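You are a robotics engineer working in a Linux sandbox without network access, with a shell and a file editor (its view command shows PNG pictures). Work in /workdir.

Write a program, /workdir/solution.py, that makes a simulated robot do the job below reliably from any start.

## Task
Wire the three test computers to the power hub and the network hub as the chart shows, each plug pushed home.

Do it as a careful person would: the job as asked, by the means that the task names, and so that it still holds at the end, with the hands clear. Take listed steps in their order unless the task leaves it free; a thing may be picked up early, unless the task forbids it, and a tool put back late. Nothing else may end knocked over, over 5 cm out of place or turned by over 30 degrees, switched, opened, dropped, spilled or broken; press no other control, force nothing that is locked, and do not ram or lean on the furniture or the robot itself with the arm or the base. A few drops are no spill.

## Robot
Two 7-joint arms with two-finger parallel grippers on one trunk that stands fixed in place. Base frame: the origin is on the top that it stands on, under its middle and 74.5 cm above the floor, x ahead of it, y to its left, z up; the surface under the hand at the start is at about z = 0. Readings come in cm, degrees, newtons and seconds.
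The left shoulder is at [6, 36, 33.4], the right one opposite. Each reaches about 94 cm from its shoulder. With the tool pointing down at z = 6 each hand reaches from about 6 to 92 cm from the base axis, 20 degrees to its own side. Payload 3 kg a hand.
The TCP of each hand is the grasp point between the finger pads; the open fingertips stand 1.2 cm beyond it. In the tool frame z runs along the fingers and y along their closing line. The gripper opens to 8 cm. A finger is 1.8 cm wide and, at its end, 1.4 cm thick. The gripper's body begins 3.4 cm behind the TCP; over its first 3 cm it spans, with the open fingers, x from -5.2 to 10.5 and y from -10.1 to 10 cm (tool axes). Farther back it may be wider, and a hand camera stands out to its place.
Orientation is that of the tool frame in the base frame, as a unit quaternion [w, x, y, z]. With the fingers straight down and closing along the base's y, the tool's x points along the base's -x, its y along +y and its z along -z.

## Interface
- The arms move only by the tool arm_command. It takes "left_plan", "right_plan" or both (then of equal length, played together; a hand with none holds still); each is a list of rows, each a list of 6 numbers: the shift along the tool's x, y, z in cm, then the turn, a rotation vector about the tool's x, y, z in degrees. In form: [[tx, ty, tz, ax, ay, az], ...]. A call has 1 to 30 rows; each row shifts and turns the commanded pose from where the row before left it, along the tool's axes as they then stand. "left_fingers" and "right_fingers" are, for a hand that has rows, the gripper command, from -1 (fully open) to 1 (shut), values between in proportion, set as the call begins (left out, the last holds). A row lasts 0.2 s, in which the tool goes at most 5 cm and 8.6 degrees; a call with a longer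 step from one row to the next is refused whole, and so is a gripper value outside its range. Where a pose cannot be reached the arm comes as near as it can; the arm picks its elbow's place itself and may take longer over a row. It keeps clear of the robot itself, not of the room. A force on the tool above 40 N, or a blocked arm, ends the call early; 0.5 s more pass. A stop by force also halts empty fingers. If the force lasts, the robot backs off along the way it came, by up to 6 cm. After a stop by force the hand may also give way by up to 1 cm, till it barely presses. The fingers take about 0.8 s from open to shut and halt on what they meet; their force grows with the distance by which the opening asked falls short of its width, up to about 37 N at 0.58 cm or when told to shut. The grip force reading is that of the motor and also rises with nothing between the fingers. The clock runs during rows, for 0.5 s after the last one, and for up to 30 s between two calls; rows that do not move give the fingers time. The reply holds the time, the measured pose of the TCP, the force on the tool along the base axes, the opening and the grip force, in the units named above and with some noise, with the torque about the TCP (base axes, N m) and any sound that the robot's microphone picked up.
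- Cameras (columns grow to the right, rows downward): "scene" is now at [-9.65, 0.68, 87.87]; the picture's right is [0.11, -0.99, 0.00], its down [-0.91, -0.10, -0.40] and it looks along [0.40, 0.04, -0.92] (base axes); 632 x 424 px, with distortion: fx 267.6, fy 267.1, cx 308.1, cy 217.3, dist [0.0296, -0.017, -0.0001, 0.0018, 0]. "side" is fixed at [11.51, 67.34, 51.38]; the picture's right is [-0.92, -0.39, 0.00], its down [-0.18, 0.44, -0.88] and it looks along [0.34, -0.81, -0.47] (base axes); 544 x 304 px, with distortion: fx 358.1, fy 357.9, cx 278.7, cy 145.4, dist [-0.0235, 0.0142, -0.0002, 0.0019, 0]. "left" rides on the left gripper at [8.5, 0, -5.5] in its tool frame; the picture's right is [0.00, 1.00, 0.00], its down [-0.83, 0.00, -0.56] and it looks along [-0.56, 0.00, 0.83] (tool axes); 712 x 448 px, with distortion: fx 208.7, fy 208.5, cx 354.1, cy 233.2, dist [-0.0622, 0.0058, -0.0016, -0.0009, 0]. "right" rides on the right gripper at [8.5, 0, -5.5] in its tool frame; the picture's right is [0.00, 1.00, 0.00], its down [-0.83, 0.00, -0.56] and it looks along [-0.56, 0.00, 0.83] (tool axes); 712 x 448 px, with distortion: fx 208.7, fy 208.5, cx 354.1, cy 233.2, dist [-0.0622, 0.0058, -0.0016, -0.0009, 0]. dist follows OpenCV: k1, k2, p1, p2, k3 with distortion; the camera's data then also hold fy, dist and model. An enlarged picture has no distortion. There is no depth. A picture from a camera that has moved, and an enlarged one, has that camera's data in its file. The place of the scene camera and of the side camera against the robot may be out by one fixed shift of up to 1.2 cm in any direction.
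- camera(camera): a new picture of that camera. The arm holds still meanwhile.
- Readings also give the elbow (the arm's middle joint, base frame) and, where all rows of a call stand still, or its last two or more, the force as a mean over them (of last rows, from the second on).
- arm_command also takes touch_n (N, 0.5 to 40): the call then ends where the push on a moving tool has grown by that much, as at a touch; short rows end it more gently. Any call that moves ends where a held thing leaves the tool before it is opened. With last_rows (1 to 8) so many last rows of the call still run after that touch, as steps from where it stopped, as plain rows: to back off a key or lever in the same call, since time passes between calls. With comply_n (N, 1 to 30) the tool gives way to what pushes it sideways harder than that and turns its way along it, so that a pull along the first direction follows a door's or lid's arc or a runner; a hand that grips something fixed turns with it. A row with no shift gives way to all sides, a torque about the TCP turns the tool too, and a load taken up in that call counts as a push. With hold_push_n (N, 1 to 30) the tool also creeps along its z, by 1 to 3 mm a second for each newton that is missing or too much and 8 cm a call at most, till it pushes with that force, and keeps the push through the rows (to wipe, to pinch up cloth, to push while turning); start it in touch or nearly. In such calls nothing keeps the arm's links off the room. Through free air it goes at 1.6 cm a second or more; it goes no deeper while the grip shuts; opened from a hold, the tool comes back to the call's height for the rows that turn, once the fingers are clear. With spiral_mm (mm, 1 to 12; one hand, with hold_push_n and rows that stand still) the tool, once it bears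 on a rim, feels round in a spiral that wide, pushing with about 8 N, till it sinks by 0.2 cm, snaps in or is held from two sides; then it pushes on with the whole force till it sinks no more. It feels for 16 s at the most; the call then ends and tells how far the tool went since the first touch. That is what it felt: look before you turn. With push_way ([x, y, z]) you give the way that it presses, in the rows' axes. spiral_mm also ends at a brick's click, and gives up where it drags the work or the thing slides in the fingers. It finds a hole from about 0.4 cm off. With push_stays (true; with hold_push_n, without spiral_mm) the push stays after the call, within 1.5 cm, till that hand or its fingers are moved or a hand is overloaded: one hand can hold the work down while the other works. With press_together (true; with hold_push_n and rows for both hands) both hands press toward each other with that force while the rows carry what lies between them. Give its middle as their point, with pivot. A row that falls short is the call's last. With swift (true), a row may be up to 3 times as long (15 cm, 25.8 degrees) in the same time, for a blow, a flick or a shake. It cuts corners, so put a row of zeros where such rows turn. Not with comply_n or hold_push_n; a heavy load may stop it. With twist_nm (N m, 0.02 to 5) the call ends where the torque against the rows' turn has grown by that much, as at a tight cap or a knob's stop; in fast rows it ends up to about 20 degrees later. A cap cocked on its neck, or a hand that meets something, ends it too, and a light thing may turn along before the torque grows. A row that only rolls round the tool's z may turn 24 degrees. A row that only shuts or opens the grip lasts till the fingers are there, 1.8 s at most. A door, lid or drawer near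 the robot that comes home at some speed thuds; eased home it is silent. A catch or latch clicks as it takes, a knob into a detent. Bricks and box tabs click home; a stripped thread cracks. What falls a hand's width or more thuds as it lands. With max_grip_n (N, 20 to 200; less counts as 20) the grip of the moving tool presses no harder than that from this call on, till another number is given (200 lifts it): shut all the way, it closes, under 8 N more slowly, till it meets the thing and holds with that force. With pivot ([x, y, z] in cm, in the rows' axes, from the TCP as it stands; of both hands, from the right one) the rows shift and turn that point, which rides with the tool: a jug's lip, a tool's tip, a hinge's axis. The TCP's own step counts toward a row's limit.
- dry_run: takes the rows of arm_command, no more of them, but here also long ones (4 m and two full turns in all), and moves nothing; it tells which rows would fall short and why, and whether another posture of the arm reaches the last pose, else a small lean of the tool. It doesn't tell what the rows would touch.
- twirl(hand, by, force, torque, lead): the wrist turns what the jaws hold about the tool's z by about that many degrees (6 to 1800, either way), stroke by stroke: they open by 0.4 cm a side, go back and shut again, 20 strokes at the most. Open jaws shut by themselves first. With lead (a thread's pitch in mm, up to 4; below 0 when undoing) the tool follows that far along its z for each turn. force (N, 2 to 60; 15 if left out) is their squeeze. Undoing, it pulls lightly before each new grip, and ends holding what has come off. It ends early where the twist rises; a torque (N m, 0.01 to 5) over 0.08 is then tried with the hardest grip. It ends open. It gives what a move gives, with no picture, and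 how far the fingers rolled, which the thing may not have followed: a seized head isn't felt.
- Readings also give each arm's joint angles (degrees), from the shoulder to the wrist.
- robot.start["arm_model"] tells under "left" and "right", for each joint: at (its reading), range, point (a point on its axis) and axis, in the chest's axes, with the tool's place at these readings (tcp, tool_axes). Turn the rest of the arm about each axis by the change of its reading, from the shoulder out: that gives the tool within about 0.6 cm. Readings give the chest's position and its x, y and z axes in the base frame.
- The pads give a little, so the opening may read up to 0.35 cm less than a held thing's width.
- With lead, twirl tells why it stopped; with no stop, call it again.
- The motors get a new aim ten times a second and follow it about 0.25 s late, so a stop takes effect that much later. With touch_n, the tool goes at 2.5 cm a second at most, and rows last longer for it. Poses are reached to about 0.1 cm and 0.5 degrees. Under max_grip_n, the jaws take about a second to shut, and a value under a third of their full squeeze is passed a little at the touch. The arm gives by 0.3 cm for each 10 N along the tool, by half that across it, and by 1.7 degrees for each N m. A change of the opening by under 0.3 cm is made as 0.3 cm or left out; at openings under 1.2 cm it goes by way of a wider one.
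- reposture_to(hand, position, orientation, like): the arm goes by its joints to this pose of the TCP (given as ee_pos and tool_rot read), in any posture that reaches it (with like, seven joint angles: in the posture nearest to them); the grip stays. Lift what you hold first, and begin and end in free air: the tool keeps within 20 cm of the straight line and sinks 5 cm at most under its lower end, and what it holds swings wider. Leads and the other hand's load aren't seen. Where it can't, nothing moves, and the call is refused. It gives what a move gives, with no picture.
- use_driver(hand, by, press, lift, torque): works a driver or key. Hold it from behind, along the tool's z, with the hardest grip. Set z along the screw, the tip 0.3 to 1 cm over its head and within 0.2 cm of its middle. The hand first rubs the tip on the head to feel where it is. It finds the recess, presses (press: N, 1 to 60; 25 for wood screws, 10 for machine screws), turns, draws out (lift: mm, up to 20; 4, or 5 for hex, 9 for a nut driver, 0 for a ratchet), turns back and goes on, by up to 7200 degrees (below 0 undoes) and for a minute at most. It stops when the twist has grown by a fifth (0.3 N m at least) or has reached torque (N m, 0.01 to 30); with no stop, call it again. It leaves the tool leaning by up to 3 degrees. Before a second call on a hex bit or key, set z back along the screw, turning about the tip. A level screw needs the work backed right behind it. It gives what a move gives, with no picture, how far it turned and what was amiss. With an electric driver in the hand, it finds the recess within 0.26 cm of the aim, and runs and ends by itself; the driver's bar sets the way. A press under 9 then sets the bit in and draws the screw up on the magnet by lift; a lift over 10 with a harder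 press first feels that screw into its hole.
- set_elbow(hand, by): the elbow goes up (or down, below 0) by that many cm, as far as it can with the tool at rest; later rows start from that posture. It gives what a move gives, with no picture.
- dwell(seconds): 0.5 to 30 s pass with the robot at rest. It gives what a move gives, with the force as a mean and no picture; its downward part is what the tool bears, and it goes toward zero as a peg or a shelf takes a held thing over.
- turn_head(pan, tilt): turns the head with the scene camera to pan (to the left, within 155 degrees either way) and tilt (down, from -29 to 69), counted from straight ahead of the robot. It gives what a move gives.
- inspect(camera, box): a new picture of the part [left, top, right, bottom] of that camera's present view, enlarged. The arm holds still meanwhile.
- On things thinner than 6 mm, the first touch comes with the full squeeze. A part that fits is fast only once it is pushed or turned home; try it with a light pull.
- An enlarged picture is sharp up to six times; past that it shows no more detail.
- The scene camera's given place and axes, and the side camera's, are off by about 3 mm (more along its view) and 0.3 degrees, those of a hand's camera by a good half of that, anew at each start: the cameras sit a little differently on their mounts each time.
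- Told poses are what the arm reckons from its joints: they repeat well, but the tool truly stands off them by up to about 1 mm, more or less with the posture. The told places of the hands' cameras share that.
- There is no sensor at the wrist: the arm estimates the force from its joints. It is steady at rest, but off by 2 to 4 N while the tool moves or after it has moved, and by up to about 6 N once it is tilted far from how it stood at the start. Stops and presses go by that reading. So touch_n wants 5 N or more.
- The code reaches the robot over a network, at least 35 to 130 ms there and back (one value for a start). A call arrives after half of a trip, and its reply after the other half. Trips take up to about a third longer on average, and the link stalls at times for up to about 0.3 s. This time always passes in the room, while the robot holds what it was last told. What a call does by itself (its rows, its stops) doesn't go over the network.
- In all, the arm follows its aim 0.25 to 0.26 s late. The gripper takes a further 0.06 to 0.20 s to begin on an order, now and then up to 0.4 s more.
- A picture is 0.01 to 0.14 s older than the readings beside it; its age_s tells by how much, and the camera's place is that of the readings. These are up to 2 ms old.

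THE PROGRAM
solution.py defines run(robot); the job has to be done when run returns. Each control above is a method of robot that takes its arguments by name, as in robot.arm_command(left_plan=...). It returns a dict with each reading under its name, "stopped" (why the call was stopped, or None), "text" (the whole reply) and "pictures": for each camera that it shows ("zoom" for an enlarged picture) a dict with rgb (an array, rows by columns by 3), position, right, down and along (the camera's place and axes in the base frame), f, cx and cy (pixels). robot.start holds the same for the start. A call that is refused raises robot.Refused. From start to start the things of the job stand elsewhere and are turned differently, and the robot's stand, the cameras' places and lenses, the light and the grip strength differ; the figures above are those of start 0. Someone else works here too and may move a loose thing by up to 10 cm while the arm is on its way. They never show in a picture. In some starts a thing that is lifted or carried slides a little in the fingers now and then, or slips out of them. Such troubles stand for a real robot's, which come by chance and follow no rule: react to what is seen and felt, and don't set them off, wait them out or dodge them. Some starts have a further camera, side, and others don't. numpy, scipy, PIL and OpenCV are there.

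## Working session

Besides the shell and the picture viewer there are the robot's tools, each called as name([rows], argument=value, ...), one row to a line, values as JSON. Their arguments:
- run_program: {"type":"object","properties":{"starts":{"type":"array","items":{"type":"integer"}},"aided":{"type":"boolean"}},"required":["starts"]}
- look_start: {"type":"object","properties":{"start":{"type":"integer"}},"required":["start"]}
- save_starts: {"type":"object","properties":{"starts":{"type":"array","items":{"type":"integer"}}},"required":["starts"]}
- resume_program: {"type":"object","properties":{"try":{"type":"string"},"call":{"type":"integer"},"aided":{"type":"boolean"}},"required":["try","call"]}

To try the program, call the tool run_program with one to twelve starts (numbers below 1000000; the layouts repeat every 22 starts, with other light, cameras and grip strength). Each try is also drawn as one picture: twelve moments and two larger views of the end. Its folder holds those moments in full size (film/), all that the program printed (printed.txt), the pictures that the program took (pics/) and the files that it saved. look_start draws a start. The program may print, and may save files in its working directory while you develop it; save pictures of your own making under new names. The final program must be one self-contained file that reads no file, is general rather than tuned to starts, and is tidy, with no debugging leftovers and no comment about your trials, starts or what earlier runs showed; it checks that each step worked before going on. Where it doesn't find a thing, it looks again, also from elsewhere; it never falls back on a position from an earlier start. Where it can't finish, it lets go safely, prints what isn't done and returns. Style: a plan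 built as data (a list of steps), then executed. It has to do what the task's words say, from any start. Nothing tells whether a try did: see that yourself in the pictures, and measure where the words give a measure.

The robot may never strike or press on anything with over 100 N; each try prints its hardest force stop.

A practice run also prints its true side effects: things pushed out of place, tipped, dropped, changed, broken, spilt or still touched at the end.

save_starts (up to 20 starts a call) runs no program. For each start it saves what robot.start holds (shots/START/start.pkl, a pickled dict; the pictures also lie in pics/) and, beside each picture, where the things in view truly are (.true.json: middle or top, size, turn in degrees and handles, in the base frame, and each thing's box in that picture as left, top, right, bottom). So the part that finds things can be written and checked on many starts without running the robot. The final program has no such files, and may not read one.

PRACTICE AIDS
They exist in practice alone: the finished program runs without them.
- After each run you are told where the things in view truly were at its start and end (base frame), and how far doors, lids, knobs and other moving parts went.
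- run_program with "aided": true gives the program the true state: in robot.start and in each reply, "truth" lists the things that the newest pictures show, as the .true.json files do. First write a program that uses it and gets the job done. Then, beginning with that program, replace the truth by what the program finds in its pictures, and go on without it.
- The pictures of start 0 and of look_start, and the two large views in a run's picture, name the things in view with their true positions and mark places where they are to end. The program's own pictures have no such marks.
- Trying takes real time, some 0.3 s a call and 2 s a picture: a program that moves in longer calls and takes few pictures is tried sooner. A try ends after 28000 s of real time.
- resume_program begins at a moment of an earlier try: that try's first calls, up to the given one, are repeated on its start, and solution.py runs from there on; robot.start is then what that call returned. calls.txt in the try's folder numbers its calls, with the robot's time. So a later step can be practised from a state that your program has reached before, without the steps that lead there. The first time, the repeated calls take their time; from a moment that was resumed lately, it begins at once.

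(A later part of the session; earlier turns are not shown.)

```bash
cd /workdir/dev; cat parts/80_job.py
```

```text
# ------------------------------------------------------------------ the order of the wires

End = namedtuple("End", "plug socket trouble hooked")
NEAREST, ROOMY = 6.8, 9.0


def side_of(wire, socket):
    """1 for the left socket of a wire, -1 for the right one."""
    return np.sign(2 * socket.y - sum(end.y for end in wire.sockets))


def hanging_course(rig, wire):
    """Roughly where a wire lies once both its plugs are in."""
    a, b = (socket.y for socket in wire.sockets)
    across = np.cos(np.linspace(0, np.pi, 30))
    depth = BODY + RELIEF + np.sqrt((0.48 * CABLE_LENGTH) ** 2 - ((a - b) / 2) ** 2) * (1 - across ** 2) ** 0.85
    local = np.stack([-depth, (a + b) / 2 + (a - b) / 2 * across, 0 * depth], 1)
    return on_rig(rig, [[5.0, a, 0.0], *local, [5.0, b, 0.0]])[:, :2]


def hook_pull(rig, wire, plug, socket):
    """How far a hung wire is dragged aside when a plug whose cable lies under it is lifted over to a socket."""
    low, high = sorted(end.y for end in wire.sockets)
    y = in_rig(rig, at_height(plug.xy, 0.0))[1]
    leftward, rightward = socket.y - (low if y < low else high), (high if y > high else low) - socket.y
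    pull = max(leftward * (y <= high), rightward * (y >= low), 0.0)
    return pull * smoothstep(within([hanging_course(rig, wire)], [plug.xy, *plug.cable[:13:3]]), -2.0, -0.5)


def loose_end(rig, plug, socket, hung, trouble=0.0):
    """A plug with its socket, and the hung wires that it would hook badly on its way there."""
    return End(plug, socket, trouble, [wire for wire in hung if hook_pull(rig, wire, plug, socket) > 4.5])


def match_ends(rig, wire, lead, hung):
    """The plugs of a free lead with their sockets, and the trouble of moving each one first, least first.

    The first move should open the fold wide, so that the other plug only turns where it lies: a narrow fold pushes
    it against the rig, and a taut cable drags it. The first plug can be freed from a hook, the second one hardly.
    """
    across = {plug: in_rig(rig, at_height(plug.xy, 0.0))[1] for plug in lead}
    if wire.colour == "black":
        sockets = dict(zip(sorted(lead, key=lambda plug: -plug.width), sorted(wire.sockets, key=lambda socket: socket.kind)))
    else:
        sockets = dict(zip(sorted(lead, key=across.get), sorted(wire.sockets, key=lambda socket: socket.y)))
    pulls = {plug: sum((hook_pull(rig, other, plug, sockets[plug]) / 6) ** 2 for other in hung) for plug in lead}
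    ends = []
    for plug, socket in sockets.items():
        gap, way = (socket.y - across[plug.partner]) * side_of(wire, socket), max(depth_of(rig, plug.xy) - 4, 4.0)
        span = np.hypot(gap, depth_of(rig, plug.partner.xy) - BODY - RELIEF)
        trouble = (0.4 * max(3 - gap, 0) + 0.03 * way * max(10 - gap, 0) + 0.03 * max(gap - 18, 0) + 0.3 * max(span - 28, 0)
                   + min(pulls[plug], 1.0) + min(2 * pulls[plug.partner], 6.0))
        ends.append(loose_end(rig, plug, socket, hung, trouble))
    return sorted(ends, key=lambda end: end.trouble)


def in_the_way(course, lead):
    """How much a cable along a course would hinder taking the plugs of a lead."""
    return sum(smoothstep(np.linalg.norm(course - plug.xy, axis=1).min(), 3.6, 2.0) for plug in lead)


def middle_of(lead):
    return (lead[0].xy + lead[1].xy) / 2


def order_wires(rig, wires, leads, hung):
    """The wires in the order that leaves the fewest plugs under cables, each with where its lead lies."""

    @functools.cache
    def hindered(lead, other):
        return in_the_way(np.concatenate([plug.cable[:33] for plug in other] + [[plug.xy for plug in other]]), lead)

    @functools.cache
    def alone(wire, lead, before):
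        depths = np.array([within([hanging_course(rig, other)], [plug.xy]) for other in before for plug in lead])
        return match_ends(rig, wire, lead, before)[0].trouble + np.interp(depths, [-3.5, 0, 4, 7], [0, 0.7, 0.8, 0.3]).sum()

    def trouble(order):
        order = [(wire, lead) for wire, lead in order if lead]
        return sum(alone(wire, lead, frozenset([*hung, *(other for other, _ in order[:k])]))
                   + sum(hindered(lead, later) for _, later in order[k + 1:]) for k, (wire, lead) in enumerate(order))

    shares = []
    for colour in sorted({wire.colour for wire in wires}):
        own = [wire for wire in wires if wire.colour == colour]
        found = ([lead for lead in leads if lead[0].colour == colour] + [None] * len(own))[:len(own)]
        shares.append([list(zip(own, share)) for share in itertools.permutations(found)])
    best = min((order for share in itertools.product(*shares) for order in itertools.permutations(sum(share, []))),
               key=trouble)
    return [(wire, lead and middle_of(lead)) for wire, lead in sorted(best, key=lambda item: item[1] is None)]


# ------------------------------------------------------------------ the job

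class Job:
    """The state of the work, and the steps that advance it; each step tells whether it worked.

    One hand works at a time while the other is parked. Each suits the side of the bench away from its shoulder.
    """

    VIEWPOINTS = ((-14.0, -1.0), (-9.0, 9.0), (-9.0, -9.0), (-17.0, 5.0))

    def __init__(self, robot):
        self.robot, self.sounds = robot, []
        self.hands = [Hand(robot, name, self.sounds) for name in ("right", "left")]
        self.hand = self.wires = self.doubted = None
        self.seated, self.failures, self.setbacks, self.drags_left = {}, [], Counter(), 14
        self.droops, self.tippings = Counter(), Counter()

    @property
    def rig(self):
        return self.hand.rig

    @property
    def room(self):
        return Room(self.hand, self.seated)

    def over_rig(self, x, y, z, pitch=0.0):
        return Pose(at_height(on_rig(self.rig, [x, y, 0.0]), z), self.rig[3], pitch)

    def lookout(self, hand, viewpoint=0):
        """The pose from which a hand sees the whole bench in front of the rig."""
        x, y = self.VIEWPOINTS[viewpoint % len(self.VIEWPOINTS)]
        eye = at_height(on_rig(hand.rig, [x, y, 0.0]), 45.0)
        eye[1] = np.clip(eye[1], hand.arm.shoulder[1] - 54, hand.arm.shoulder[1] + 54)
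        return camera_pose(eye, hand.rig[3], -25.0)

    def come_up(self, viewpoint=0):
        hand = self.hand
        if np.linalg.norm(hand.aim.place - self.lookout(hand, viewpoint).place) < 0.5:
            return
        low = [pose for pose in retreat(self.rig, hand.aim) if pose.place[2] > hand.aim.place[2]]
        twisted = abs(hand.aim.yaw - self.rig[3]) > 120
        hand.move(*low, hand.aim.at(28.0)._replace(pitch=-10.0) if twisted else self.lookout(hand, viewpoint), rest=2)
        if twisted or abs(hand.joints[2]) > 12:
            hand.swing_to(self.lookout(hand, viewpoint))

    def hands_in_turn(self):
        return sorted(self.hands, key=lambda hand: hand is not self.hand)

    def use(self, hand):
        """Parks the working hand if it is the other one, and brings this one over the bench."""
        if hand is not self.hand:
            if self.hand:
                self.come_up()
                self.hand.park()
            self.hand = hand
            hand.swing_to(self.lookout(hand))

    # -------------------------------------------------------------- getting ready

    def find_rig(self):
        rig = spot_rig(View(self.robot.start["pictures"]["scene"]))
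        for hand in self.hands:
            hand.park()
        for pan in (0.0, -30.0, 30.0):
            if rig is None:
                self.robot.turn_head(pan=pan, tilt=60.0)
                rig = spot_rig(View(self.robot.camera(camera="scene")["pictures"]["scene"]))
        for hand in self.hands:
            hand.rig = rig
        return rig is not None

    def measure_sockets(self):
        """Lets each hand measure the sockets for itself; one that can't takes no part in the work."""
        self.hands = [hand for hand in self.hands if self.calibrate(hand)]
        if self.hands:
            self.use(self.hands[-1])
        return bool(self.hands)

    def face_sockets(self, y, back, zoom, **fingers):
        """A picture of the sockets round a place in their row, or None where the arm doesn't get to."""
        for pitch in (0.0, -10.0, -20.0):
            pose = self.over_rig(-back - 0.08 * pitch, y, 10.0, pitch)
            if self.hand.arm.may_reach(pose) and self.room.passes(pose, *retreat(self.rig, pose)):
                self.hand.move(pose, rest=2, **fingers)
                return self.hand.look(on_rig(self.rig, [0.0, y, 0.5]), zoom)
        return None

    def calibrate(self, hand):
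        """Calibrates a hand's camera on its open fingers, then fits the rig to the rims of the sockets."""
        self.use(hand)
        middle = [socket for socket in SOCKETS.values() if abs(socket.y) < 11]
        for y, back in ((0.0, 3.0), (2.0, 4.5), (-3.0, 2.0), (4.0, 3.0)):
            view = self.face_sockets(y, back, 2.2, opening=8.0)
            shift = view and camera_shift(view, hand.opening)
            if shift is not None:
                hand.shift = shift
                view.eye = view.tcp + view.tool @ (CAMERA_PLACE + shift)
                rig, share = fit_rims([view], search_rims(view, self.rig, middle), middle, [1, 1, 1, 2])
                if share > 0.5:
                    views = [view, self.face_sockets(17.0, back, 3.0), self.face_sockets(-17.0, back, 3.0)]
                    rig, share = fit_rims(list(filter(None, views)), rig, list(SOCKETS.values()), [1, 1, 1, 2])
                if share > 0.5:
                    hand.rig = rig
                    return True
        return False

    def read_wiring(self):
        for hand, (x, y, z) in itertools.product(self.hands[::-1], ((3, 0, 36), (0, 3, 33), (5, -3, 40), (-4, 0, 36))):
            pose = self.over_rig(x, y, z)
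            if hand.arm.may_reach(pose):
                self.use(hand)
                hand.move(self.over_rig(-3.0, y, z), pose, rest=1)
                self.wires = read_chart(hand.look(on_rig(self.rig, [14.0, 0.0, 5.0]), 2.2), self.rig)
                if self.wires:
                    return True
        return False

    # -------------------------------------------------------------- looking

    def survey(self, viewpoint=0):
        """The map of the whole bench in front of the rig."""
        self.come_up(viewpoint)
        views = [self.hand.look(at_height(on_rig(self.rig, [-17.0, side, 0.0]), 0.0), 2.45) for side in (14.0, -14.0)]
        return Bench(views, self.rig, on_rig(self.rig, [-18.0, 0.0, 0.0]), (22.0, 42.0))

    def loose_leads(self, bench, colour):
        wires = [wire for wire in self.wires if wire.colour == colour and not self.joined(wire)]
        anchors = [socket for wire in wires for socket in wire.sockets if socket in self.seated]
        return find_leads(bench, colour, len(wires), anchors, self.seated) if wires else []

    def free_leads(self, bench):
        return [lead for colour in bench.maps for lead in self.loose_leads(bench, colour) if not lead[1].socket]

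    def joined(self, wire):
        return all(socket in self.seated for socket in wire.sockets)

    @property
    def hung(self):
        return list(filter(self.joined, self.wires))

    @property
    def loops(self):
        return [hanging_course(self.rig, wire) for wire in self.hung]

    def close_pose(self, hand, plug):
        """The pose from which a hand best sees a plug from above, or None."""
        room, middle = Room(hand, self.seated, [self.lookout(hand)]), at_height(plug.xy - 1.5 * heading(plug.yaw)[:2], 21.0)
        away = unit(at_height(middle - hand.arm.shoulder, 0.0))
        options = sorted(itertools.product((0, 3, -3, 6, -6), (-25, -35, -12, 0), (0, 30, -30)),
                         key=lambda option: 0.3 * abs(option[0]) + 0.03 * abs(option[1] + 25) + 0.01 * abs(option[2]))
        poses = (camera_pose(middle + ahead * away, hand.rig[3] + yaw, pitch) for ahead, pitch, yaw in options)
        return next((pose for pose in poses if room.admits(pose, 8.0) and room.passes(pose)), None)

    def look_closely(self, pose, plug):
        """The map round a plug from above, and the plug on it; None for a plug that has gone."""
        middle = at_height(plug.xy - 1.5 * heading(plug.yaw)[:2], 0.0)
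        self.hand.move(pose, rest=1)
        bench = Bench([self.hand.look(middle, 2.4)], self.rig, middle, (12.0, 14.0), 0.05)
        return bench, refine_plug(bench, plug)

    # -------------------------------------------------------------- making room

    def drag(self, plugs, choose):
        """Moves a lead along the bench by the best grasp that choose(room, plug) finds; tells whether it set about it."""
        options = []
        for hand, (rank, plug) in itertools.product(self.hands_in_turn(), enumerate(plugs if self.drags_left else ())):
            trouble = 1.0 * (hand is not self.hand) + 0.7 * rank
            grasp = all(trouble < total for total, *_ in options) and choose(Room(hand, self.seated, [self.lookout(hand)]), plug)
            if grasp:
                options.append((trouble + grasp.cost, hand, plug, grasp))
        if options:
            _, hand, plug, grasp = min(options, key=lambda option: option[0])
            self.use(hand)
            self.drags_left -= 1
            if self.pick_up(plug, grasp):
                hand.move(grasp.leave, stride=0.8, touch_n=9.0)
                self.release()
        return bool(options)

    def draw_back(self, bench, lead):
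        """Draws back a free lead if a plug of it lies too near the rig."""
        lead = sorted(lead, key=lambda plug: depth_of(self.rig, plug.xy))
        depth = depth_of(self.rig, lead[0].xy)
        shift = (ROOMY - depth) * unit(at_height(on_rig(self.rig, [-90.0, 0.0, 0.0])[:2] - middle_of(lead), 0.0))
        return depth < NEAREST and self.drag(lead, lambda room, plug: choose_draw(bench, room, plug, shift, self.failures))

    def unhook(self, bench, end):
        """Swings a plug out from under the hung wires if it would hook one of them."""
        side = np.sign(end.socket.y - in_rig(self.rig, at_height(end.plug.xy, 0.0))[1])
        return end.hooked and self.drag([end.plug], lambda room, plug: choose_swing(bench, room, plug, self.loops, side, self.failures))

    # -------------------------------------------------------------- one wire

    def loose_ends(self, wire, leads, near):
        """The plugs that could go in next, each with its socket."""
        empty = [socket for socket in wire.sockets if socket not in self.seated]
        if len(empty) == 1:
            return [loose_end(self.rig, a, empty[0], self.hung) for a, b in leads if b.socket in wire.sockets]
        free = sorted((lead for lead in leads if not lead[1].socket),
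                      key=lambda lead: 0 if near is None else np.linalg.norm(middle_of(lead) - near))
        return match_ends(self.rig, wire, free[0], self.hung) if free else []

    def choose_end(self, bench, ends):
        """Picks the end and the hand that suit best and looks closely; returns the end, its plug and the grasp."""
< truncated lines 299-311 >
...           self.use(hand)
            close, plug = self.look_closely(pose, end.plug)
            grasp = plug and choose_grasp(close, self.room, plug, end.socket, self.failures, self.droops[end.socket])
            if grasp:
                return end, plug, grasp
            self.come_up()
        return None

    def connect(self, wire, near):
        """Plugs in both ends of a wire, moving a plug to a better place first where it lies badly.

        It breaks off where another plug has come out meanwhile.
        """
        misses, drags, others = 0, 0, set(self.seated) - set(wire.sockets)
        for _ in range(12):
            if self.joined(wire) or misses > len(self.VIEWPOINTS):
                break
            self.come_up(misses)
            if "pop" in self.sounds:
                self.check_seats()
                if not others <= set(self.seated):
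                    return False
            bench = self.survey(misses)
            ends = self.loose_ends(wire, self.loose_leads(bench, wire.colour), near)
            if len(ends) == 2 and drags < 3 and (self.unhook(bench, ends[0]) or self.draw_back(bench, [end.plug for end in ends])):
                drags += 1
                continue
            choice = self.choose_end(bench, ends)
            if not choice:
                misses += 1
                continue
            end, plug, grasp = choice
            near = plug.partner.xy
            if self.pick_up(plug, grasp):
                self.deliver(bench, wire, end, self.square_up(end.socket, grasp))
        self.setbacks[wire] += not self.joined(wire)
        return self.joined(wire)

    def deliver(self, bench, wire, end, grasp):
        """Takes the held plug to the socket that it fits, or else lays it down where it can be taken better."""
        hand, behind, side = self.hand, grasp.hold.behind, side_of(wire, end.socket)
        lift = hand.tcp[2] - grasp_pose(grasp).place[2] + roll_lift(grasp.roll, grasp.opening)
        empty = [socket for socket in sorted(wire.sockets, key=lambda socket: socket != end.socket) if socket not in self.seated]
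        socket = next((socket for socket in empty if self.holds_plug_for(socket)), None)
        on_its_side = not socket and any(abs(hand.gripped - SHAPES[other.kind].height) < 0.09 for other in wire.sockets)
        droop = 0.0
        if grasp.leave:
            hand.move(grasp.leave, stride=0.6, touch_n=9.0)
        if socket and grasp.direct:
            if self.push_in(socket, planned_grip(socket.kind, grasp.pitch, behind, lift), bool(end.hooked)):
                self.seated[socket] = wire.colour
                return
            droop = self.droops[socket]
        else:
            self.failures.append(end.plug.xy)
        pitches = [grasp.pitch + (-1) ** grasp.backward * share * (droop + 10) for share in (1.0, 0.6, 0.3, 0.0)]
        rest = choose_rest(bench, self.room, end.plug, grasp, side, pitches[3 * (behind > TAIL):], self.loops, self.failures)
        self.tippings[end.socket] += on_its_side
        if not (rest and on_its_side and self.tippings[end.socket] > 1 and self.tip_over(rest, self.tippings[end.socket])):
            self.put_down(rest or grasp_pose(grasp), 4.0 if behind > TAIL + 0.3 else TRAVEL_Z)

    def holds_plug_for(self, socket):
        return SHAPES[socket.kind].width - 0.09 < self.hand.gripped < SHAPES[socket.kind].widest

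    def pick_up(self, plug, grasp):
        """Takes hold as planned, and tells whether something of about the right thickness is in the fingers."""
        hand, pose, thin = self.hand, grasp_pose(grasp), grasp.hold.behind > TAIL
        hand.move(pose.at(TRAVEL_Z + 1), opening=grasp.opening, rest=1)
        spot = at_height(pose.place, 0.5)
        if self.doubted is None or np.linalg.norm(plug.xy - self.doubted) > 0.5:
            if not still_there(Bench([hand.look(spot, 3.0)], self.rig, spot, (6.0, 6.0), 0.05), plug, grasp.hold.behind):
                self.doubted = plug.xy
                return False
        if grasp.entry:
            hand.move(grasp.entry.at(TRAVEL_Z), opening=0.0, rest=3)
            if hand.move(grasp.entry, stride=0.5, touch_n=9.0):
                hand.move(pose.moved(SWEEP_LIFT * UP), stride=0.4, touch_n=9.0)
            hand.set_fingers(grasp.opening)
        else:
            hand.move(pose.moved(3.8 * UP), stride=1.0)
        if not hand.stopped:
            hand.move(pose, stride=0.3, touch_n=9.0)
        if np.linalg.norm(hand.tcp - pose.place) < 0.45:
            hand.set_fingers(0.0)
            if 0.19 < hand.gripped < (0.8 if thin else 1.75):
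                return True
            hand.set_fingers(grasp.opening)
        self.failures.append(pose.place[:2])
        hand.rise_to(TRAVEL_Z, stride=1.0)
        return False

    def square_up(self, socket, grasp):
        """Takes a plug that the fingers have caught by its edges anew with the hand rolled; returns the grasp."""
        hand, widest = self.hand, SHAPES[socket.kind].widest
        for roll in (0.0, 13.0, -13.0) if socket.kind != "round" else ():
            rolled = grasp._replace(roll=roll, opening=widest + 0.5)
            if hand.gripped > widest and self.room.clears(grasp_pose(rolled), rolled.opening):
                hand.move(hand.aim.moved(0.3 * UP), opening=rolled.opening, rest=2)
                hand.move(grasp_pose(rolled), stride=0.3, touch_n=9.0)
                hand.set_fingers(0.0)
                grasp = rolled
        return grasp

    def carry(self, pose, z=TRAVEL_Z):
        """Takes what the hand holds over the other cables to above a pose; tells whether it still holds it."""
        hand, width = self.hand, self.hand.opening
        if hand.rise_to(z, stride=0.5, touch_n=7.0):
            hand.move(pose.at(hand.aim.place[2]), stride=0.5, touch_n=7.0)
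        return hand.opening > max(0.6 * width, 0.1)

    def put_down(self, pose, z):
        """Lays down what the hand holds: along the bench where the way is short, else by way of a height."""
        hand = self.hand
        if np.linalg.norm(pose.place - hand.aim.place) < 7.0:
            hand.move(hand.aim.at(max(hand.aim.place[2], pose.place[2] + 0.6)), stride=0.5)
            hand.move(pose.moved(0.6 * UP), stride=0.5, touch_n=7.0)
        elif not self.carry(pose, z):
            return self.release()
        hand.move(pose._replace(place=at_height(hand.aim.place, pose.place[2] + 0.1), yaw=hand.aim.yaw), stride=0.5, touch_n=9.0)
        self.release()

    def release(self):
        self.hand.set_fingers(self.hand.opening + 1.2)
        self.hand.rise_to(TRAVEL_Z, stride=2.0)

    def tip_over(self, rest, count):
        """Rolls a plug that lay on its side and lets it settle, one way or the other by turns."""
        hand, above = self.hand, rest.at(8.5)
        for roll in np.array([55.0, -55.0]) * (-1) ** count:
            rolled = above._replace(roll=roll)
            away = rolled.moved(-5.0 * rolled.axes[:, 2])
            if self.room.clears(rolled, 3.0) and self.room.passes(above, rolled, away, above.at(14.0)):
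                if self.carry(above, above.place[2]):
                    hand.move(rolled, rest=1)
                hand.set_fingers(3.0)
                hand.move(away, above.at(14.0), stride=2.0)
                return True
        return False

    def look_at_grip(self, socket, grip, hooked):
        """Brings the held plug before its socket, nose first, and measures on the way how it sits in the fingers.

        A hooked cable slides off toward the back when the plug is turned well into its way.
        """
        hand, views = self.hand, []
        ready = pushing_pose(self.rig, socket, grip, -LOOK_GAP)
        ready = ready.at(max(TRAVEL_Z, ready.place[2] + 1.2))
        side = np.copysign(1.0, in_rig(self.rig, ready.place)[1] - in_rig(self.rig, hand.tcp)[1])
        hand.rise_to(TRAVEL_Z, stride=1.5)
        for angle in (55 * side, 22 * side, -22 * side, 0.0)[not hooked:]:
            aside = ready.moved(-1.5 * heading(self.rig[3]))._replace(yaw=ready.yaw + angle)
            way = [hand.aim.toward(aside, 0.15)._replace(yaw=aside.yaw), aside] if abs(angle) > 30 else [aside]
            if self.room.passes(*way, ready):
                break
        for poses in (way, [ready]):
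            hand.move(*poses, stride=1.5, rest=1)
            views.append(hand.look(hand.tcp + 0.7 * hand.axes[:, 2], 4.0))
        return measure_grip(views, socket.kind, grip)

    def push_in(self, socket, grip, hooked):
        """Pushes the held plug home and lets go. A miss is felt round in a spiral, a jam is eased by tilting."""
        hand, shape, forward = self.hand, SHAPES[socket.kind], heading(self.rig[3])

        def snapped():
            return self.sounds[heard:][-1:] == ["snap"]

        for attempt, tilt in enumerate((0.0, 0.0, 5.0, -5.0)):
            seen = self.look_at_grip(socket, grip, hooked and not attempt)
            if not shape.width - 0.2 < hand.gripped < shape.widest + 0.1:
                return False
            if not attempt:
                self.droops[socket] = 30.0 * (self.droops[socket] < 15) if seen is None else 0.7 * (seen[2] - grip[2])
            grip = grip if seen is None else seen
            before, home = (pushing_pose(self.rig, socket, grip, depth, tilt) for depth in (-0.7, shape.tip))
            if not (self.room.clears(home.moved(-0.6 * forward), shape.width)
                    and self.room.passes(before, home, *retreat(self.rig, home))):
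                return False
            heard = len(self.sounds)
            hand.move(before.moved(-0.7 * forward), stride=0.5, touch_n=12.0)
            hand.move(before, stride=0.5, rest=2)
            hand.move(before, rest=1)
            hand.move(home.moved(0.9 * forward), stride=0.2, touch_n=24.0, loaded=True)
            if not snapped():
                hand.shift_by(-0.1 * forward, loaded=True)
                hand.command([STILL] * 2, hold_push_n=25.0, spiral_mm=5.0, push_way=list(map(float, hand.axes.T @ forward)))
                hand.take_measured()
            if snapped():
                self.let_go(shape)
                return True
            hand.shift_by(((before.place - hand.tcp) @ forward - 0.7) * forward, stride=0.4)
        return False

    def let_go(self, shape):
        """Eases the push on a plug in its socket, opens just enough and rises."""
        hand, forward = self.hand, heading(self.rig[3])
        hand.shift_by(((hand.tcp - hand.aim.place) @ forward) * forward, loaded=True)
        hand.set_fingers(shape.width + 0.45)
        hand.shift_by(4.0 * UP - 0.2 * forward, stride=1.0)

    # -------------------------------------------------------------- checking

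    def press_home(self, socket):
        """Takes the plug in a socket and presses it home; a socket found empty is noted as such."""
        shape, forward = SHAPES[socket.kind], heading(self.rig[3])
        for hand, pitch in itertools.product(self.hands_in_turn(), (4, 12, -4, -10)):
            pose = pushing_pose(hand.rig, socket, planned_grip(socket.kind, pitch, 0.5), shape.tip)
            if Room(hand, self.seated, [self.lookout(hand)]).passes(pose.at(TRAVEL_Z + 2), pose):
                self.use(hand)
                hand.rise_to(TRAVEL_Z + 2)
                hand.move(pose.at(TRAVEL_Z + 2), opening=shape.width + 0.5, rest=2)
                if hand.move(pose, stride=0.3, touch_n=9.0):
                    hand.set_fingers(0.0)
                    if self.holds_plug_for(socket):
                        hand.shift_by(2.0 * forward, stride=0.2, touch_n=22.0, loaded=True)
                    else:
                        del self.seated[socket]
                return self.let_go(shape)

    def check_seats(self):
        """Looks at the plugs that were put in and presses home the doubtful ones, or all if a loose one isn't seen."""
        pops, sound = self.sounds.count("pop"), set()
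        self.sounds.clear()
        for y in (18.2, 8.0, 0.0, -8.0, -18.2):
            sockets = [socket for socket in self.seated if abs(socket.y - y) < 4]
            for hand in self.hands_in_turn() if sockets else ():
                self.use(hand)
                hand.rise_to(TRAVEL_Z + 2)
                view = self.face_sockets(y, 3.0, 4.0, opening=8.0)
                if view:
                    sound |= {socket for socket in sockets if sits_home(view, self.rig, socket)}
                    break
        doubtful = [socket for socket in self.seated if socket not in sound]
        for socket in sorted(self.seated if len(doubtful) < pops else doubtful, key=lambda socket: socket.y):
            self.press_home(socket)

    # -------------------------------------------------------------- the end

    def lay_out(self, count):
        """Finds so many free leads, from other places if need be, and draws back those that lie too near the rig."""
        found = []
        while len(found) < len(self.VIEWPOINTS) and max(map(len, found), default=-1) < count:
            bench = self.survey(len(found))
            found.append(self.free_leads(bench))
            if any(self.draw_back(bench, lead) for lead in found[-1]):
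                found = []
        return max(found, key=len)

    def plan_wiring(self):
        """The wires still to be joined, each with where its lead lies: begun ones first, troublesome ones last."""
        self.check_seats()
        wires = [wire for wire in self.wires if not self.joined(wire) and self.setbacks[wire] < 3]
        fresh = [wire for wire in wires if self.seated.keys().isdisjoint(wire.sockets)]
        order = [(wire, None) for wire in wires if wire not in fresh]
        order += order_wires(self.rig, fresh, self.lay_out(len(fresh)), self.hung) if fresh else []
        return sorted(order, key=lambda item: self.setbacks[item[0]])

    def stand_clear(self):
        if self.hand:
            self.hand.set_fingers(max(self.hand.opening + 0.4, 1.9))
            self.come_up()


Step = namedtuple("Step", "what action arguments")


def run(robot):
    job = Job(robot)
    preparation = [Step("find the rig", job.find_rig, ()),
                   Step("measure the sockets", job.measure_sockets, ()),
                   Step("read the chart", job.read_wiring, ())]
    for step in preparation:
        if not step.action(*step.arguments):
            job.stand_clear()
            print(f"Nothing is wired: could not {step.what}.")
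            return
    for _ in range(12):
        plan = [Step(f"join {wire.sockets[0].name} to {wire.sockets[1].name}", job.connect, (wire, near))
                for wire, near in job.plan_wiring()]
        if not plan:
            break
        for step in plan:
            if not step.action(*step.arguments):
                break
    job.stand_clear()
    undone = [f"Not done: {a.name} to {b.name}." for _, (a, b) in job.wires if not {a, b} <= set(job.seated)]
    print("\n".join(undone) or "All six leads are in as the chart shows.")
```

```bash
cd /workdir/dev; sed -n 295,315p parts/80_job.py; cat parts/50_grasp.py
```

```text
        return match_ends(self.rig, wire, free[0], self.hung) if free else []

    def choose_end(self, bench, ends):
        """Picks the end and the hand that suit best and looks closely; returns the end, its plug and the grasp."""
        options = []
        for end, hand in itertools.product(ends, self.hands):
            cramped = max(52 - np.linalg.norm(end.plug.xy - hand.arm.shoulder[:2]), 0.0)
            options.append((end.trouble + 0.03 * cramped + 0.4 * (hand is not self.hand), end, hand))
        ranked = []
        for trouble, end, hand in sorted(options, key=lambda option: option[0]):
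            pose = all(trouble < total for total, *_ in ranked) and self.close_pose(hand, end.plug)
            room = pose and Room(hand, self.seated, [self.lookout(hand), pose])
            grasp = room and choose_grasp(bench, room, end.plug, end.socket, self.failures, self.droops[end.socket])
            if grasp:
                ranked.append((trouble + grasp.cost, end, hand, pose))
        for _, end, hand, pose in sorted(ranked, key=lambda option: option[0]):
            self.use(hand)
            close, plug = self.look_closely(pose, end.plug)
            grasp = plug and choose_grasp(close, self.room, plug, end.socket, self.failures, self.droops[end.socket])
            if grasp:
                return end, plug, grasp


# ------------------------------------------------------------------ where the hand fits

FINGER, TRAVEL_Z, SWEEP_LIFT, LOOK_GAP = 1.45, 7.4, 1.22, 1.6
HEAD_POST = np.array([-10.0, 0.0])
ROBOT_FEET = ((0.0, 0.0, 6.5), (4.0, 36.0, 12.0), (4.0, -36.0, 12.0))


def block(xs, ys, zs):
    return np.array(list(itertools.product(xs, ys, zs)), float)


HAND_UNDERSIDE = np.concatenate([block([-2.15, 0.0, 2.15], np.linspace(-10.3, 10.3, 21), [-3.4]),
                                 block([-2.15, 2.15], np.linspace(-10.3, 10.3, 11), [-5.5]),
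                                 block([-5.4, -4.1, -2.9], [-1.9, 0.0, 1.9], [-4.4, -6.0]),
                                 block([7.5, 9.6], [-1.7, 0.0, 1.7], [-5.1]), block([11.0], [-1.7, 1.7], [-7.0])])
FINGER_OUTLINE = np.concatenate([block([-0.9, 0.9], [0.0, FINGER], [1.2, 0.3, -0.5, -1.0]),
                                 block([-1.05, 1.05], [2.7], [-2.1])])


class Room:
    """What a hand has to keep clear of, and where its arm can go next, or after it has passed through some poses."""

    def __init__(self, hand, seated, via=()):
        self.rig, self.arm, self.seats = hand.rig, hand.arm, [socket.y for socket in seated]
        self.joints, self.pose = hand.joints, hand.aim
        if via:
            self.joints, self.pose = self.arm.follow(self.joints, [self.pose, *via])[-1], via[-1]

    def top(self, points):
        """The height to keep above: over the rig, its rail, the plugs in it, what stands beside the work, and the robot."""
        x, y, _ = np.moveaxis(in_rig(self.rig, points), -1, 0)
        top = np.where(np.abs(y) > 45, np.inf, np.where(np.abs(y) > 36, 3.6, 0.0))
        for foot_x, foot_y, radius in ROBOT_FEET:
            top[np.hypot(points[:, 0] - foot_x, points[:, 1] - foot_y) < radius] = np.inf
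        top = np.maximum(top, 2.4 * ((x > -1.0) & (np.abs(y) < RIG_HALF + 3)))
        for seat in self.seats:
            top = np.maximum(top, 5.0 * (np.abs(y - seat) < np.interp(x, [-7.0, -6.0, -3.0], [0.0, 0.7, 1.1])))
        return np.maximum(top, (BOX_TOP + 0.25) * ((x > -0.35) & (np.abs(y) < RIG_HALF + 0.4)))

    def clears(self, pose, opening):
        axes, finger = pose.axes, FINGER_OUTLINE + [0, opening / 2, 0]
        points = pose.place + np.concatenate([HAND_UNDERSIDE, finger, finger * [1, -1, 1]]) @ axes.T
        return bool((points[:, 2] > self.top(points)).all() and points[:len(HAND_UNDERSIDE), 2].min() > 1.5
                    and abs(in_rig(self.rig, pose.place - FLANGE * axes[:, 2])[1]) < 39)

    def admits(self, pose, opening):
        return self.arm.may_reach(pose) and self.clears(pose, opening)

    def passes(self, *poses):
        """Whether the arm can go through poses clear of its joints' stops, the head's post and the side wall."""
        course = self.arm.follow(self.joints, [self.pose, *poses])
        elbows = np.array([self.arm.frames(joints)[2][3] for joints in course[::2]])
        return (self.arm.within_range(course) and in_rig(self.rig, elbows)[:, 1].min() > -37.5
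                and np.linalg.norm(elbows[:, :2] - HEAD_POST, axis=1).min() > 17)


class Clutter:
    """All that lies round a plug and its half of the lead: rigid is the other plugs, soft is the cables."""

    def __init__(self, bench, plug):
        self.bench, self.own = bench, bench.maps[plug.colour]
        forward = heading(plug.yaw)[:2]
        width = max(plug.width, SHAPES[plug.kind].width) + 0.45
        width += 0.9 * abs((plug.xy - bench.eye[:2]) @ heading(plug.yaw + 90)[:2]) / bench.eye[2]
        own = np.maximum(bench.stroke(plug.xy + np.outer([-1.1, 1.7], forward), width),
                         bench.stroke(np.concatenate([[plug.xy], plug.cable[:40]]), 0.9))
        tip = bench.stroke(plug.xy + np.outer([1.5, 2.1], forward), width)
        lying = np.maximum(self.own * (1 - own), bench.others(plug.colour) * (1 - tip))
        self.rigid = np.zeros_like(own)
        for other in bench.plugs:
            if other.score > 0.55 and other.width > 0.8 and np.linalg.norm(other.xy - plug.xy) > 0.9:
                self.rigid = np.maximum(self.rigid, self.outline(other))
        self.soft = (smoothstep(lying, 0.35, 0.7) * (1 - self.rigid)).astype(np.float32)

    def outline(self, plug):
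        shape = SHAPES[plug.kind]
        front, half = BODY / 2 + shape.tip, shape.width / 2
        corners = np.array([[front, half], [front, -half], [-1.3, -half], [-1.9, 0.0], [-1.3, half]])
        corners = np.round(self.bench.pixels(plug.xy + spun(corners, np.array(plug.yaw)))).astype(np.int32)
        return cv2.fillPoly(np.zeros(self.bench.seen.shape, np.float32), [corners], 1.0)

    def area(self, image, xy, yaw, xs, ys):
        """How many square cm of a map lie in a pair of strips, one on each side of a heading."""
        across = np.linspace(*ys, max(int((ys[1] - ys[0]) / 0.15), 2))
        grid = patch_of(np.linspace(*xs, int((xs[1] - xs[0]) / 0.2)), np.concatenate([across, -across]))
        share = self.bench.at(image, np.asarray(xy)[..., None, :] + spun(grid, np.array(yaw))).mean(-1)
        return 2 * (xs[1] - xs[0]) * (ys[1] - ys[0]) * share

    def hindrance(self, xy, yaw, opening):
        """How much is in the way of fingers that come down either side of a point."""
        inner, outer = opening / 2, opening / 2 + FINGER
        strips = ((self.rigid, 25.0, (0.0, outer + 0.15)), (self.rigid, 1.0, (outer, outer + 0.6)),
                  (self.soft, 1.8, (0.0, inner)), (self.soft, 0.7, (inner, outer + 0.1)))
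        return sum(weight * self.area(image, xy, yaw, (-1.15, 1.0), ys) for image, weight, ys in strips)


# ------------------------------------------------------------------ taking a plug

Hold = namedtuple("Hold", "behind xy yaw width most_skew most_lift")
Grasp = namedtuple("Grasp", "cost hold yaw pitch roll opening backward direct entry leave", defaults=[False, None, None])
BODY_GRIPS, PITCHES, ROLLS = (0.0, 0.7), (4, 12, 20, -4, -10, -16, -22, -30), (0, 5, 10)


def roll_lift(roll, opening):
    """How much higher rolled fingers take a plug, since the lower one has to stay off the bench."""
    return (opening / 2 + FINGER - 0.7) * abs(np.sin(np.radians(roll)))


def finger_pose(xy, yaw, pitch, roll=0.0, opening=0.0):
    """The pose with the fingertips just off the bench and their pads either side of a point."""
    lean = np.radians(pitch)
    above = 1.2 * np.cos(lean) + 0.87 * abs(np.sin(lean)) - 0.43 + roll_lift(roll, opening)
    axis = at_height(xy, 0.55 + 0.7 * abs(np.sin(np.radians(roll))))
    return Pose(axis + turn(yaw, 0.0, roll) @ [-0.15 - 0.95 * np.tan(lean), 0.0, above], yaw, pitch, roll)


def grasp_pose(grasp):
    return finger_pose(grasp.hold.xy, grasp.yaw, grasp.pitch, grasp.roll, grasp.opening)


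def planned_grip(kind, pitch, behind, lift=0.0):
    """A grip is where a plug's middle is ahead of the TCP and above it, and the hand's pitch against the plug."""
    ahead, _, above = [behind, 0.0, SHAPES[kind].height / 2 - lift] - finger_pose(np.zeros(2), 0.0, pitch).place
    return np.array([ahead, above, pitch])


def pushing_pose(rig, socket, grip, depth, tilt=0.0):
    """The pose that puts the tip of a held plug so deep into a socket."""
    to_tip = [grip[0] + BODY / 2 + SHAPES[socket.kind].tip, 0.0, grip[1]]
    return Pose(on_rig(rig, [depth, socket.y, 0.0]) - turn(rig[3], tilt) @ to_tip, rig[3], grip[2] + tilt)


def retreat(rig, pose):
    """The way up from the work to where the hand may turn and travel freely."""
    return pose.at(TRAVEL_Z + 2), Pose(at_height(pose.place + 2 * heading(rig[3]), 20.0), pose.yaw, -10.0)


def within(courses, points):
    """How far the innermost of some points lies within the loop of a hung cable; negative if all lie outside."""
    return max(cv2.pointPolygonTest(np.float32(course), (float(x), float(y)), True) for course in courses for x, y in points)


def holds_on(plug, kind):
    """The places at which the fingers can take a plug: its body, its relief and the cable behind it."""
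    forward, width = heading(plug.yaw)[:2], max(plug.width, SHAPES[kind].width)
    most_skew, most_lift = {"patch": (30.0, 0.45), "flat": (24.0, 0.33), "round": (24.0, 0.2)}[kind]
    holds = [Hold(behind, plug.xy - behind * forward, plug.yaw, width, most_skew, most_lift) for behind in BODY_GRIPS]
    holds.append(Hold(TAIL + 0.2, plug.xy - (TAIL + 0.2) * forward, plug.yaw, 0.7, 30.0, 0.17))
    return holds + [Hold(TAIL + 0.5 * k, plug.cable[k], yaw_of(plug.cable[k - 2] - plug.cable[k + 2]), CABLE, 36.0, 0.0)
                    for k in (2, 4, 6, 9, 12, *range(14, 35, 2)) if k < len(plug.cable) - 2]


def choose_entry(clutter, room, xy, pose, opening):
    """Where shut fingers come down beside the cables that cross a point, to sweep them aside; None if none do."""
    if clutter.area(clutter.soft, xy, pose.yaw, (-1.4, 1.2), (0.0, opening / 2 + 0.6)) < 0.04:
        return None
    offsets = patch_of(*[np.arange(-4.5, 4.6, 0.3)] * 2)
    shifts = spun(offsets, np.array(pose.yaw))
    costs = (4 * clutter.area(clutter.soft, xy + shifts, pose.yaw, (-1.25, 1.1), (0.0, FINGER + 0.15))
             + 0.15 * np.linalg.norm(offsets, axis=1) + 0.15 * np.maximum(-offsets[:, 0], 0))
    entries = (pose.moved([*shift, SWEEP_LIFT]) for shift in shifts[np.argsort(costs)])
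    return next((entry for entry in entries if room.admits(entry, 0.0)), None)


def choose_leave(clutter, room, plug, pose, opening):
    """The low pose to which a plug is drawn back, out from under cables, before it is lifted; None if it lies open."""
    if clutter.area(clutter.soft, plug.xy, plug.yaw, (-1.4, 3.0), (0.0, 1.6)) < 0.04:
        return None
    leave = pose.moved(0.5 * UP - 3.0 * heading(plug.yaw))
    return leave if room.admits(leave, opening) else None


def ways_to_take(clutter, room, holds, failures):
    """All grasps on some holds, each with the trouble that it promises in itself."""
    for hold in holds:
        thin = hold.behind > TAIL
        trouble = 2.5 * sum(np.linalg.norm(hold.xy - failure) < 0.9 for failure in failures)
        trouble += 8 * thin * (1 - clutter.bench.at(clutter.own, hold.xy + patch_of(*[[-0.1, 0, 0.1]] * 2)).max())
        for skew, half_turns in itertools.product(np.linspace(-1, 1, 7) * hold.most_skew, (-2, -1, 0, 1, 2)):
            yaw, backward = hold.yaw + skew + 180 * half_turns, half_turns % 2 == 1
            pitches = [pitch for pitch in PITCHES if room.arm.may_reach(finger_pose(hold.xy, yaw, pitch))]
            for narrow, play in enumerate((1.6, 0.9) if thin else (0.85, 0.55)) if pitches else ():
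                opening = hold.width / np.cos(np.radians(skew)) + 1.8 * abs(np.tan(np.radians(skew))) + play
                cost = (trouble + (skew / 24) ** 2 + 0.6 * narrow + 1.5 * backward
                        + (1 + 2 * thin) * clutter.hindrance(hold.xy, yaw, opening))
                for pitch, roll in itertools.product(pitches, ROLLS):
                    if roll_lift(roll, opening) <= hold.most_lift:
                        yield Grasp(float(cost + 3 * roll_lift(roll, opening)), hold, yaw, pitch,
                                    -roll * np.sign(wrap(yaw - room.rig[3])), opening, backward)


def first_workable(clutter, room, grasps, leave_from, onward):
    """The cheapest grasp that hand and arm can carry out, with how it is entered and left.

    leave_from(pose, opening) gives the low pose to go to first, if any; onward(grasp) lists the poses after the lift.
    """
    barred = set()
    for grasp in sorted(grasps, key=lambda grasp: grasp.cost):
        pose, sort = grasp_pose(grasp), (grasp.hold.behind // 3, grasp.yaw // 15, grasp.pitch, grasp.direct)
        if sort not in barred and room.clears(pose, grasp.opening):
            entry, leave = choose_entry(clutter, room, grasp.hold.xy, pose, grasp.opening), leave_from(pose, grasp.opening)
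            path = [pose.at(TRAVEL_Z + 1), entry or pose, pose, leave or pose, (leave or pose).at(TRAVEL_Z), *onward(grasp)]
            if room.clears(leave or pose, grasp.opening) and room.passes(*path, *retreat(room.rig, path[-1])):
                return grasp._replace(entry=entry, leave=leave)
            barred.add(sort)
    return None


def choose_grasp(bench, room, plug, socket, failures, droop):
    """The best way to take a plug: by its body, ready for its socket, or else anywhere that lets it be moved.

    droop is how far its nose is expected to point down.
    """
    clutter, shape, grasps = Clutter(bench, plug), SHAPES[socket.kind], []
    grips = {(behind, pitch): planned_grip(socket.kind, pitch + droop, behind)
             for behind, pitch in itertools.product(BODY_GRIPS, PITCHES)}
    ready = {key for key, grip in grips.items() if room.admits(pushing_pose(room.rig, socket, grip, shape.tip), shape.width)}
    for grasp in ways_to_take(clutter, room, [hold for hold in holds_on(plug, socket.kind) if hold.behind < 11], failures):
        behind = grasp.hold.behind
        direct = (behind, grasp.pitch) in ready and not grasp.backward
        cost = grasp.cost + 0.02 * abs(grasp.pitch + droop - 4) + (0.6 * behind if direct else 3.5 + 0.25 * behind)
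        grasps.append(grasp._replace(cost=cost, direct=direct))

    def onward(grasp):
        if not grasp.direct:
            return []
        before, home = (pushing_pose(room.rig, socket, grips[grasp.hold.behind, grasp.pitch], depth)
                        for depth in (-LOOK_GAP, 1.5))
        return [before.at(TRAVEL_Z), before, home]

    return first_workable(clutter, room, grasps, functools.partial(choose_leave, clutter, room, plug), onward)


def choose_drag(bench, room, plug, costs, motion, failures):
    """The best way to take the cable behind a plug and move it along the bench.

    costs(hold) tells how ill a hold suits, and motion(pose) where the hand is to go from a pose.
    """
    clutter = Clutter(bench, plug)
    holds = [hold for hold in holds_on(plug, plug.kind) if hold.behind > TAIL + 1 and costs(hold) < 4]
    grasps = [grasp._replace(cost=grasp.cost + 0.02 * abs(grasp.pitch - 4) + costs(grasp.hold))
              for grasp in ways_to_take(clutter, room, holds, failures)]
    return first_workable(clutter, room, [grasp for grasp in grasps if grasp.cost < 6],
                          lambda pose, _: motion(pose).moved(0.2 * UP), lambda _: [])


def choose_draw(bench, room, plug, shift, failures):
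    """How to take a lead, best at its fold, and draw it along."""
    return choose_drag(bench, room, plug, lambda hold: min(0.5 * abs(hold.behind - TAIL - CABLE_LENGTH / 2), 1.5),
                       lambda pose: pose.moved(shift), failures)


def choose_swing(bench, room, plug, courses, side, failures):
    """How to take a lead behind some hung cables and swing one plug out from under them, to a side."""
    clutter, fold, options = Clutter(bench, plug), plug.cable[32], []
    front = plug.xy + np.outer([0.0, 2.6, -2.3, -5.0], heading(plug.yaw)[:2])

    def swung(points, angle, back):
        return fold + spun(points - fold, np.array(angle)) - back * heading(bench.rig[3])[:2]

    def motion(pose):
        place = swung(pose.place[None, :2], *best)[0]
        return pose._replace(place=at_height(place, pose.place[2]), yaw=pose.yaw + best[0])

    for angle, back in itertools.product(side * np.arange(0.0, 61.0, 6.0), (0.0, 2.0, 4.0, 6.0, 8.0)):
        moved, yaw = swung(front, angle, back), plug.yaw + angle
        options.append((0.02 * abs(angle) + 0.15 * back + 0.7 * max(within(courses, moved) + 3.0, 0.0)
                        + 0.5 * max(9 - depth_of(bench.rig, moved[0]), 0.0)
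                        + clutter.area(2 * clutter.rigid + 0.5 * clutter.soft, moved[0], yaw, (-2.5, 3.0), (0.0, 3.0)),
                        angle, back))
    best = min(options)[1:]
    return choose_drag(bench, room, plug, lambda hold: 0.15 * hold.behind + max(within(courses, [hold.xy]) + 2.5, 0.0),
                       motion, failures)


def choose_rest(bench, room, plug, grasp, side, pitches, over, failures):
    """The pose at which to let go so that a plug lies free, turned toward the rig, on that side of its other end.

    The stiff cable should be drawn out on the way, since it rises in an arch when it is pushed together. The hand
    should stay within the loops of the hung cables that lie over it, or it drags them along.
    """
    rig, clutter, held, behind = bench.rig, Clutter(bench, plug), room.pose, grasp.hold.behind
    facing = held.yaw + 180 * grasp.backward
    over = [course for course in over if within([course], [held.place[:2]]) > -1.5]
    spots = patch_of(np.arange(-20.0, -6.9, 1.0), np.arange(-30.0, 29.1, 1.0))
    xy = rig[:2] + spots @ turn(rig[3])[:2, :2].T
    gap, options = side * (spots[:, 1] - in_rig(rig, at_height(plug.partner.xy, 0.0))[1]), []
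    for outward in (0.0, 20.0, 40.0, side * wrap(facing - rig[3])):
        yaw = rig[3] + side * outward
        holds = xy - behind * heading(yaw)[:2]
        span, shift = np.linalg.norm(holds - plug.partner.tail, axis=1), holds - held.place[:2]
        pushed = (10 * (heading(yaw) - heading(facing))[:2] - shift) @ heading(facing)[:2]
        costs = (2.5 * clutter.area(clutter.rigid, xy, yaw, (-2.5, 3.5), (0.0, 3.6))
                 + 0.6 * clutter.area(clutter.soft, xy, yaw, (-2.0, 3.0), (0.0, 2.8))
                 + clutter.area(clutter.rigid + 0.3 * clutter.soft, xy, yaw, (-2.0 - max(behind, 3), -2.0), (0.0, 2.2))
                 + 0.15 * np.linalg.norm(shift, axis=1) + 0.35 * np.maximum(pushed, 0) 
                 + np.interp(spots[:, 0], [-20, -10, -7], [1.2, 0.0, 2.0])
                 + 0.02 * np.abs(outward - np.clip(2.5 * (gap - 4), 0, 35)) + 0.03 * max(abs(outward) - 45, 0)
                 + 0.5 * np.maximum(4 - gap, 0) + 0.1 * np.maximum(16 - span, 0) + 2 * np.maximum(span + behind - 26, 0)
                 + sum(3.0 * (np.linalg.norm(xy - place, axis=1) < 2.5) for place in failures)
                 + sum(np.array([max(1 - within([course], [hold]), 0.0) for hold in holds]) for course in over))
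        options += [(cost + 0.5 * rank, hold, held.yaw + wrap(yaw - facing), pitch)
                    for cost, hold in zip(costs, holds) for rank, pitch in enumerate(pitches)]
    rests = (finger_pose(*option[1:]) for option in sorted(options, key=lambda option: option[0]))
    rests = itertools.islice((rest for rest in rests if room.admits(rest, 2.5)), 150)
    return next((rest for rest in rests if room.passes(rest.at(4.0), rest, *retreat(rig, rest))), None)
```

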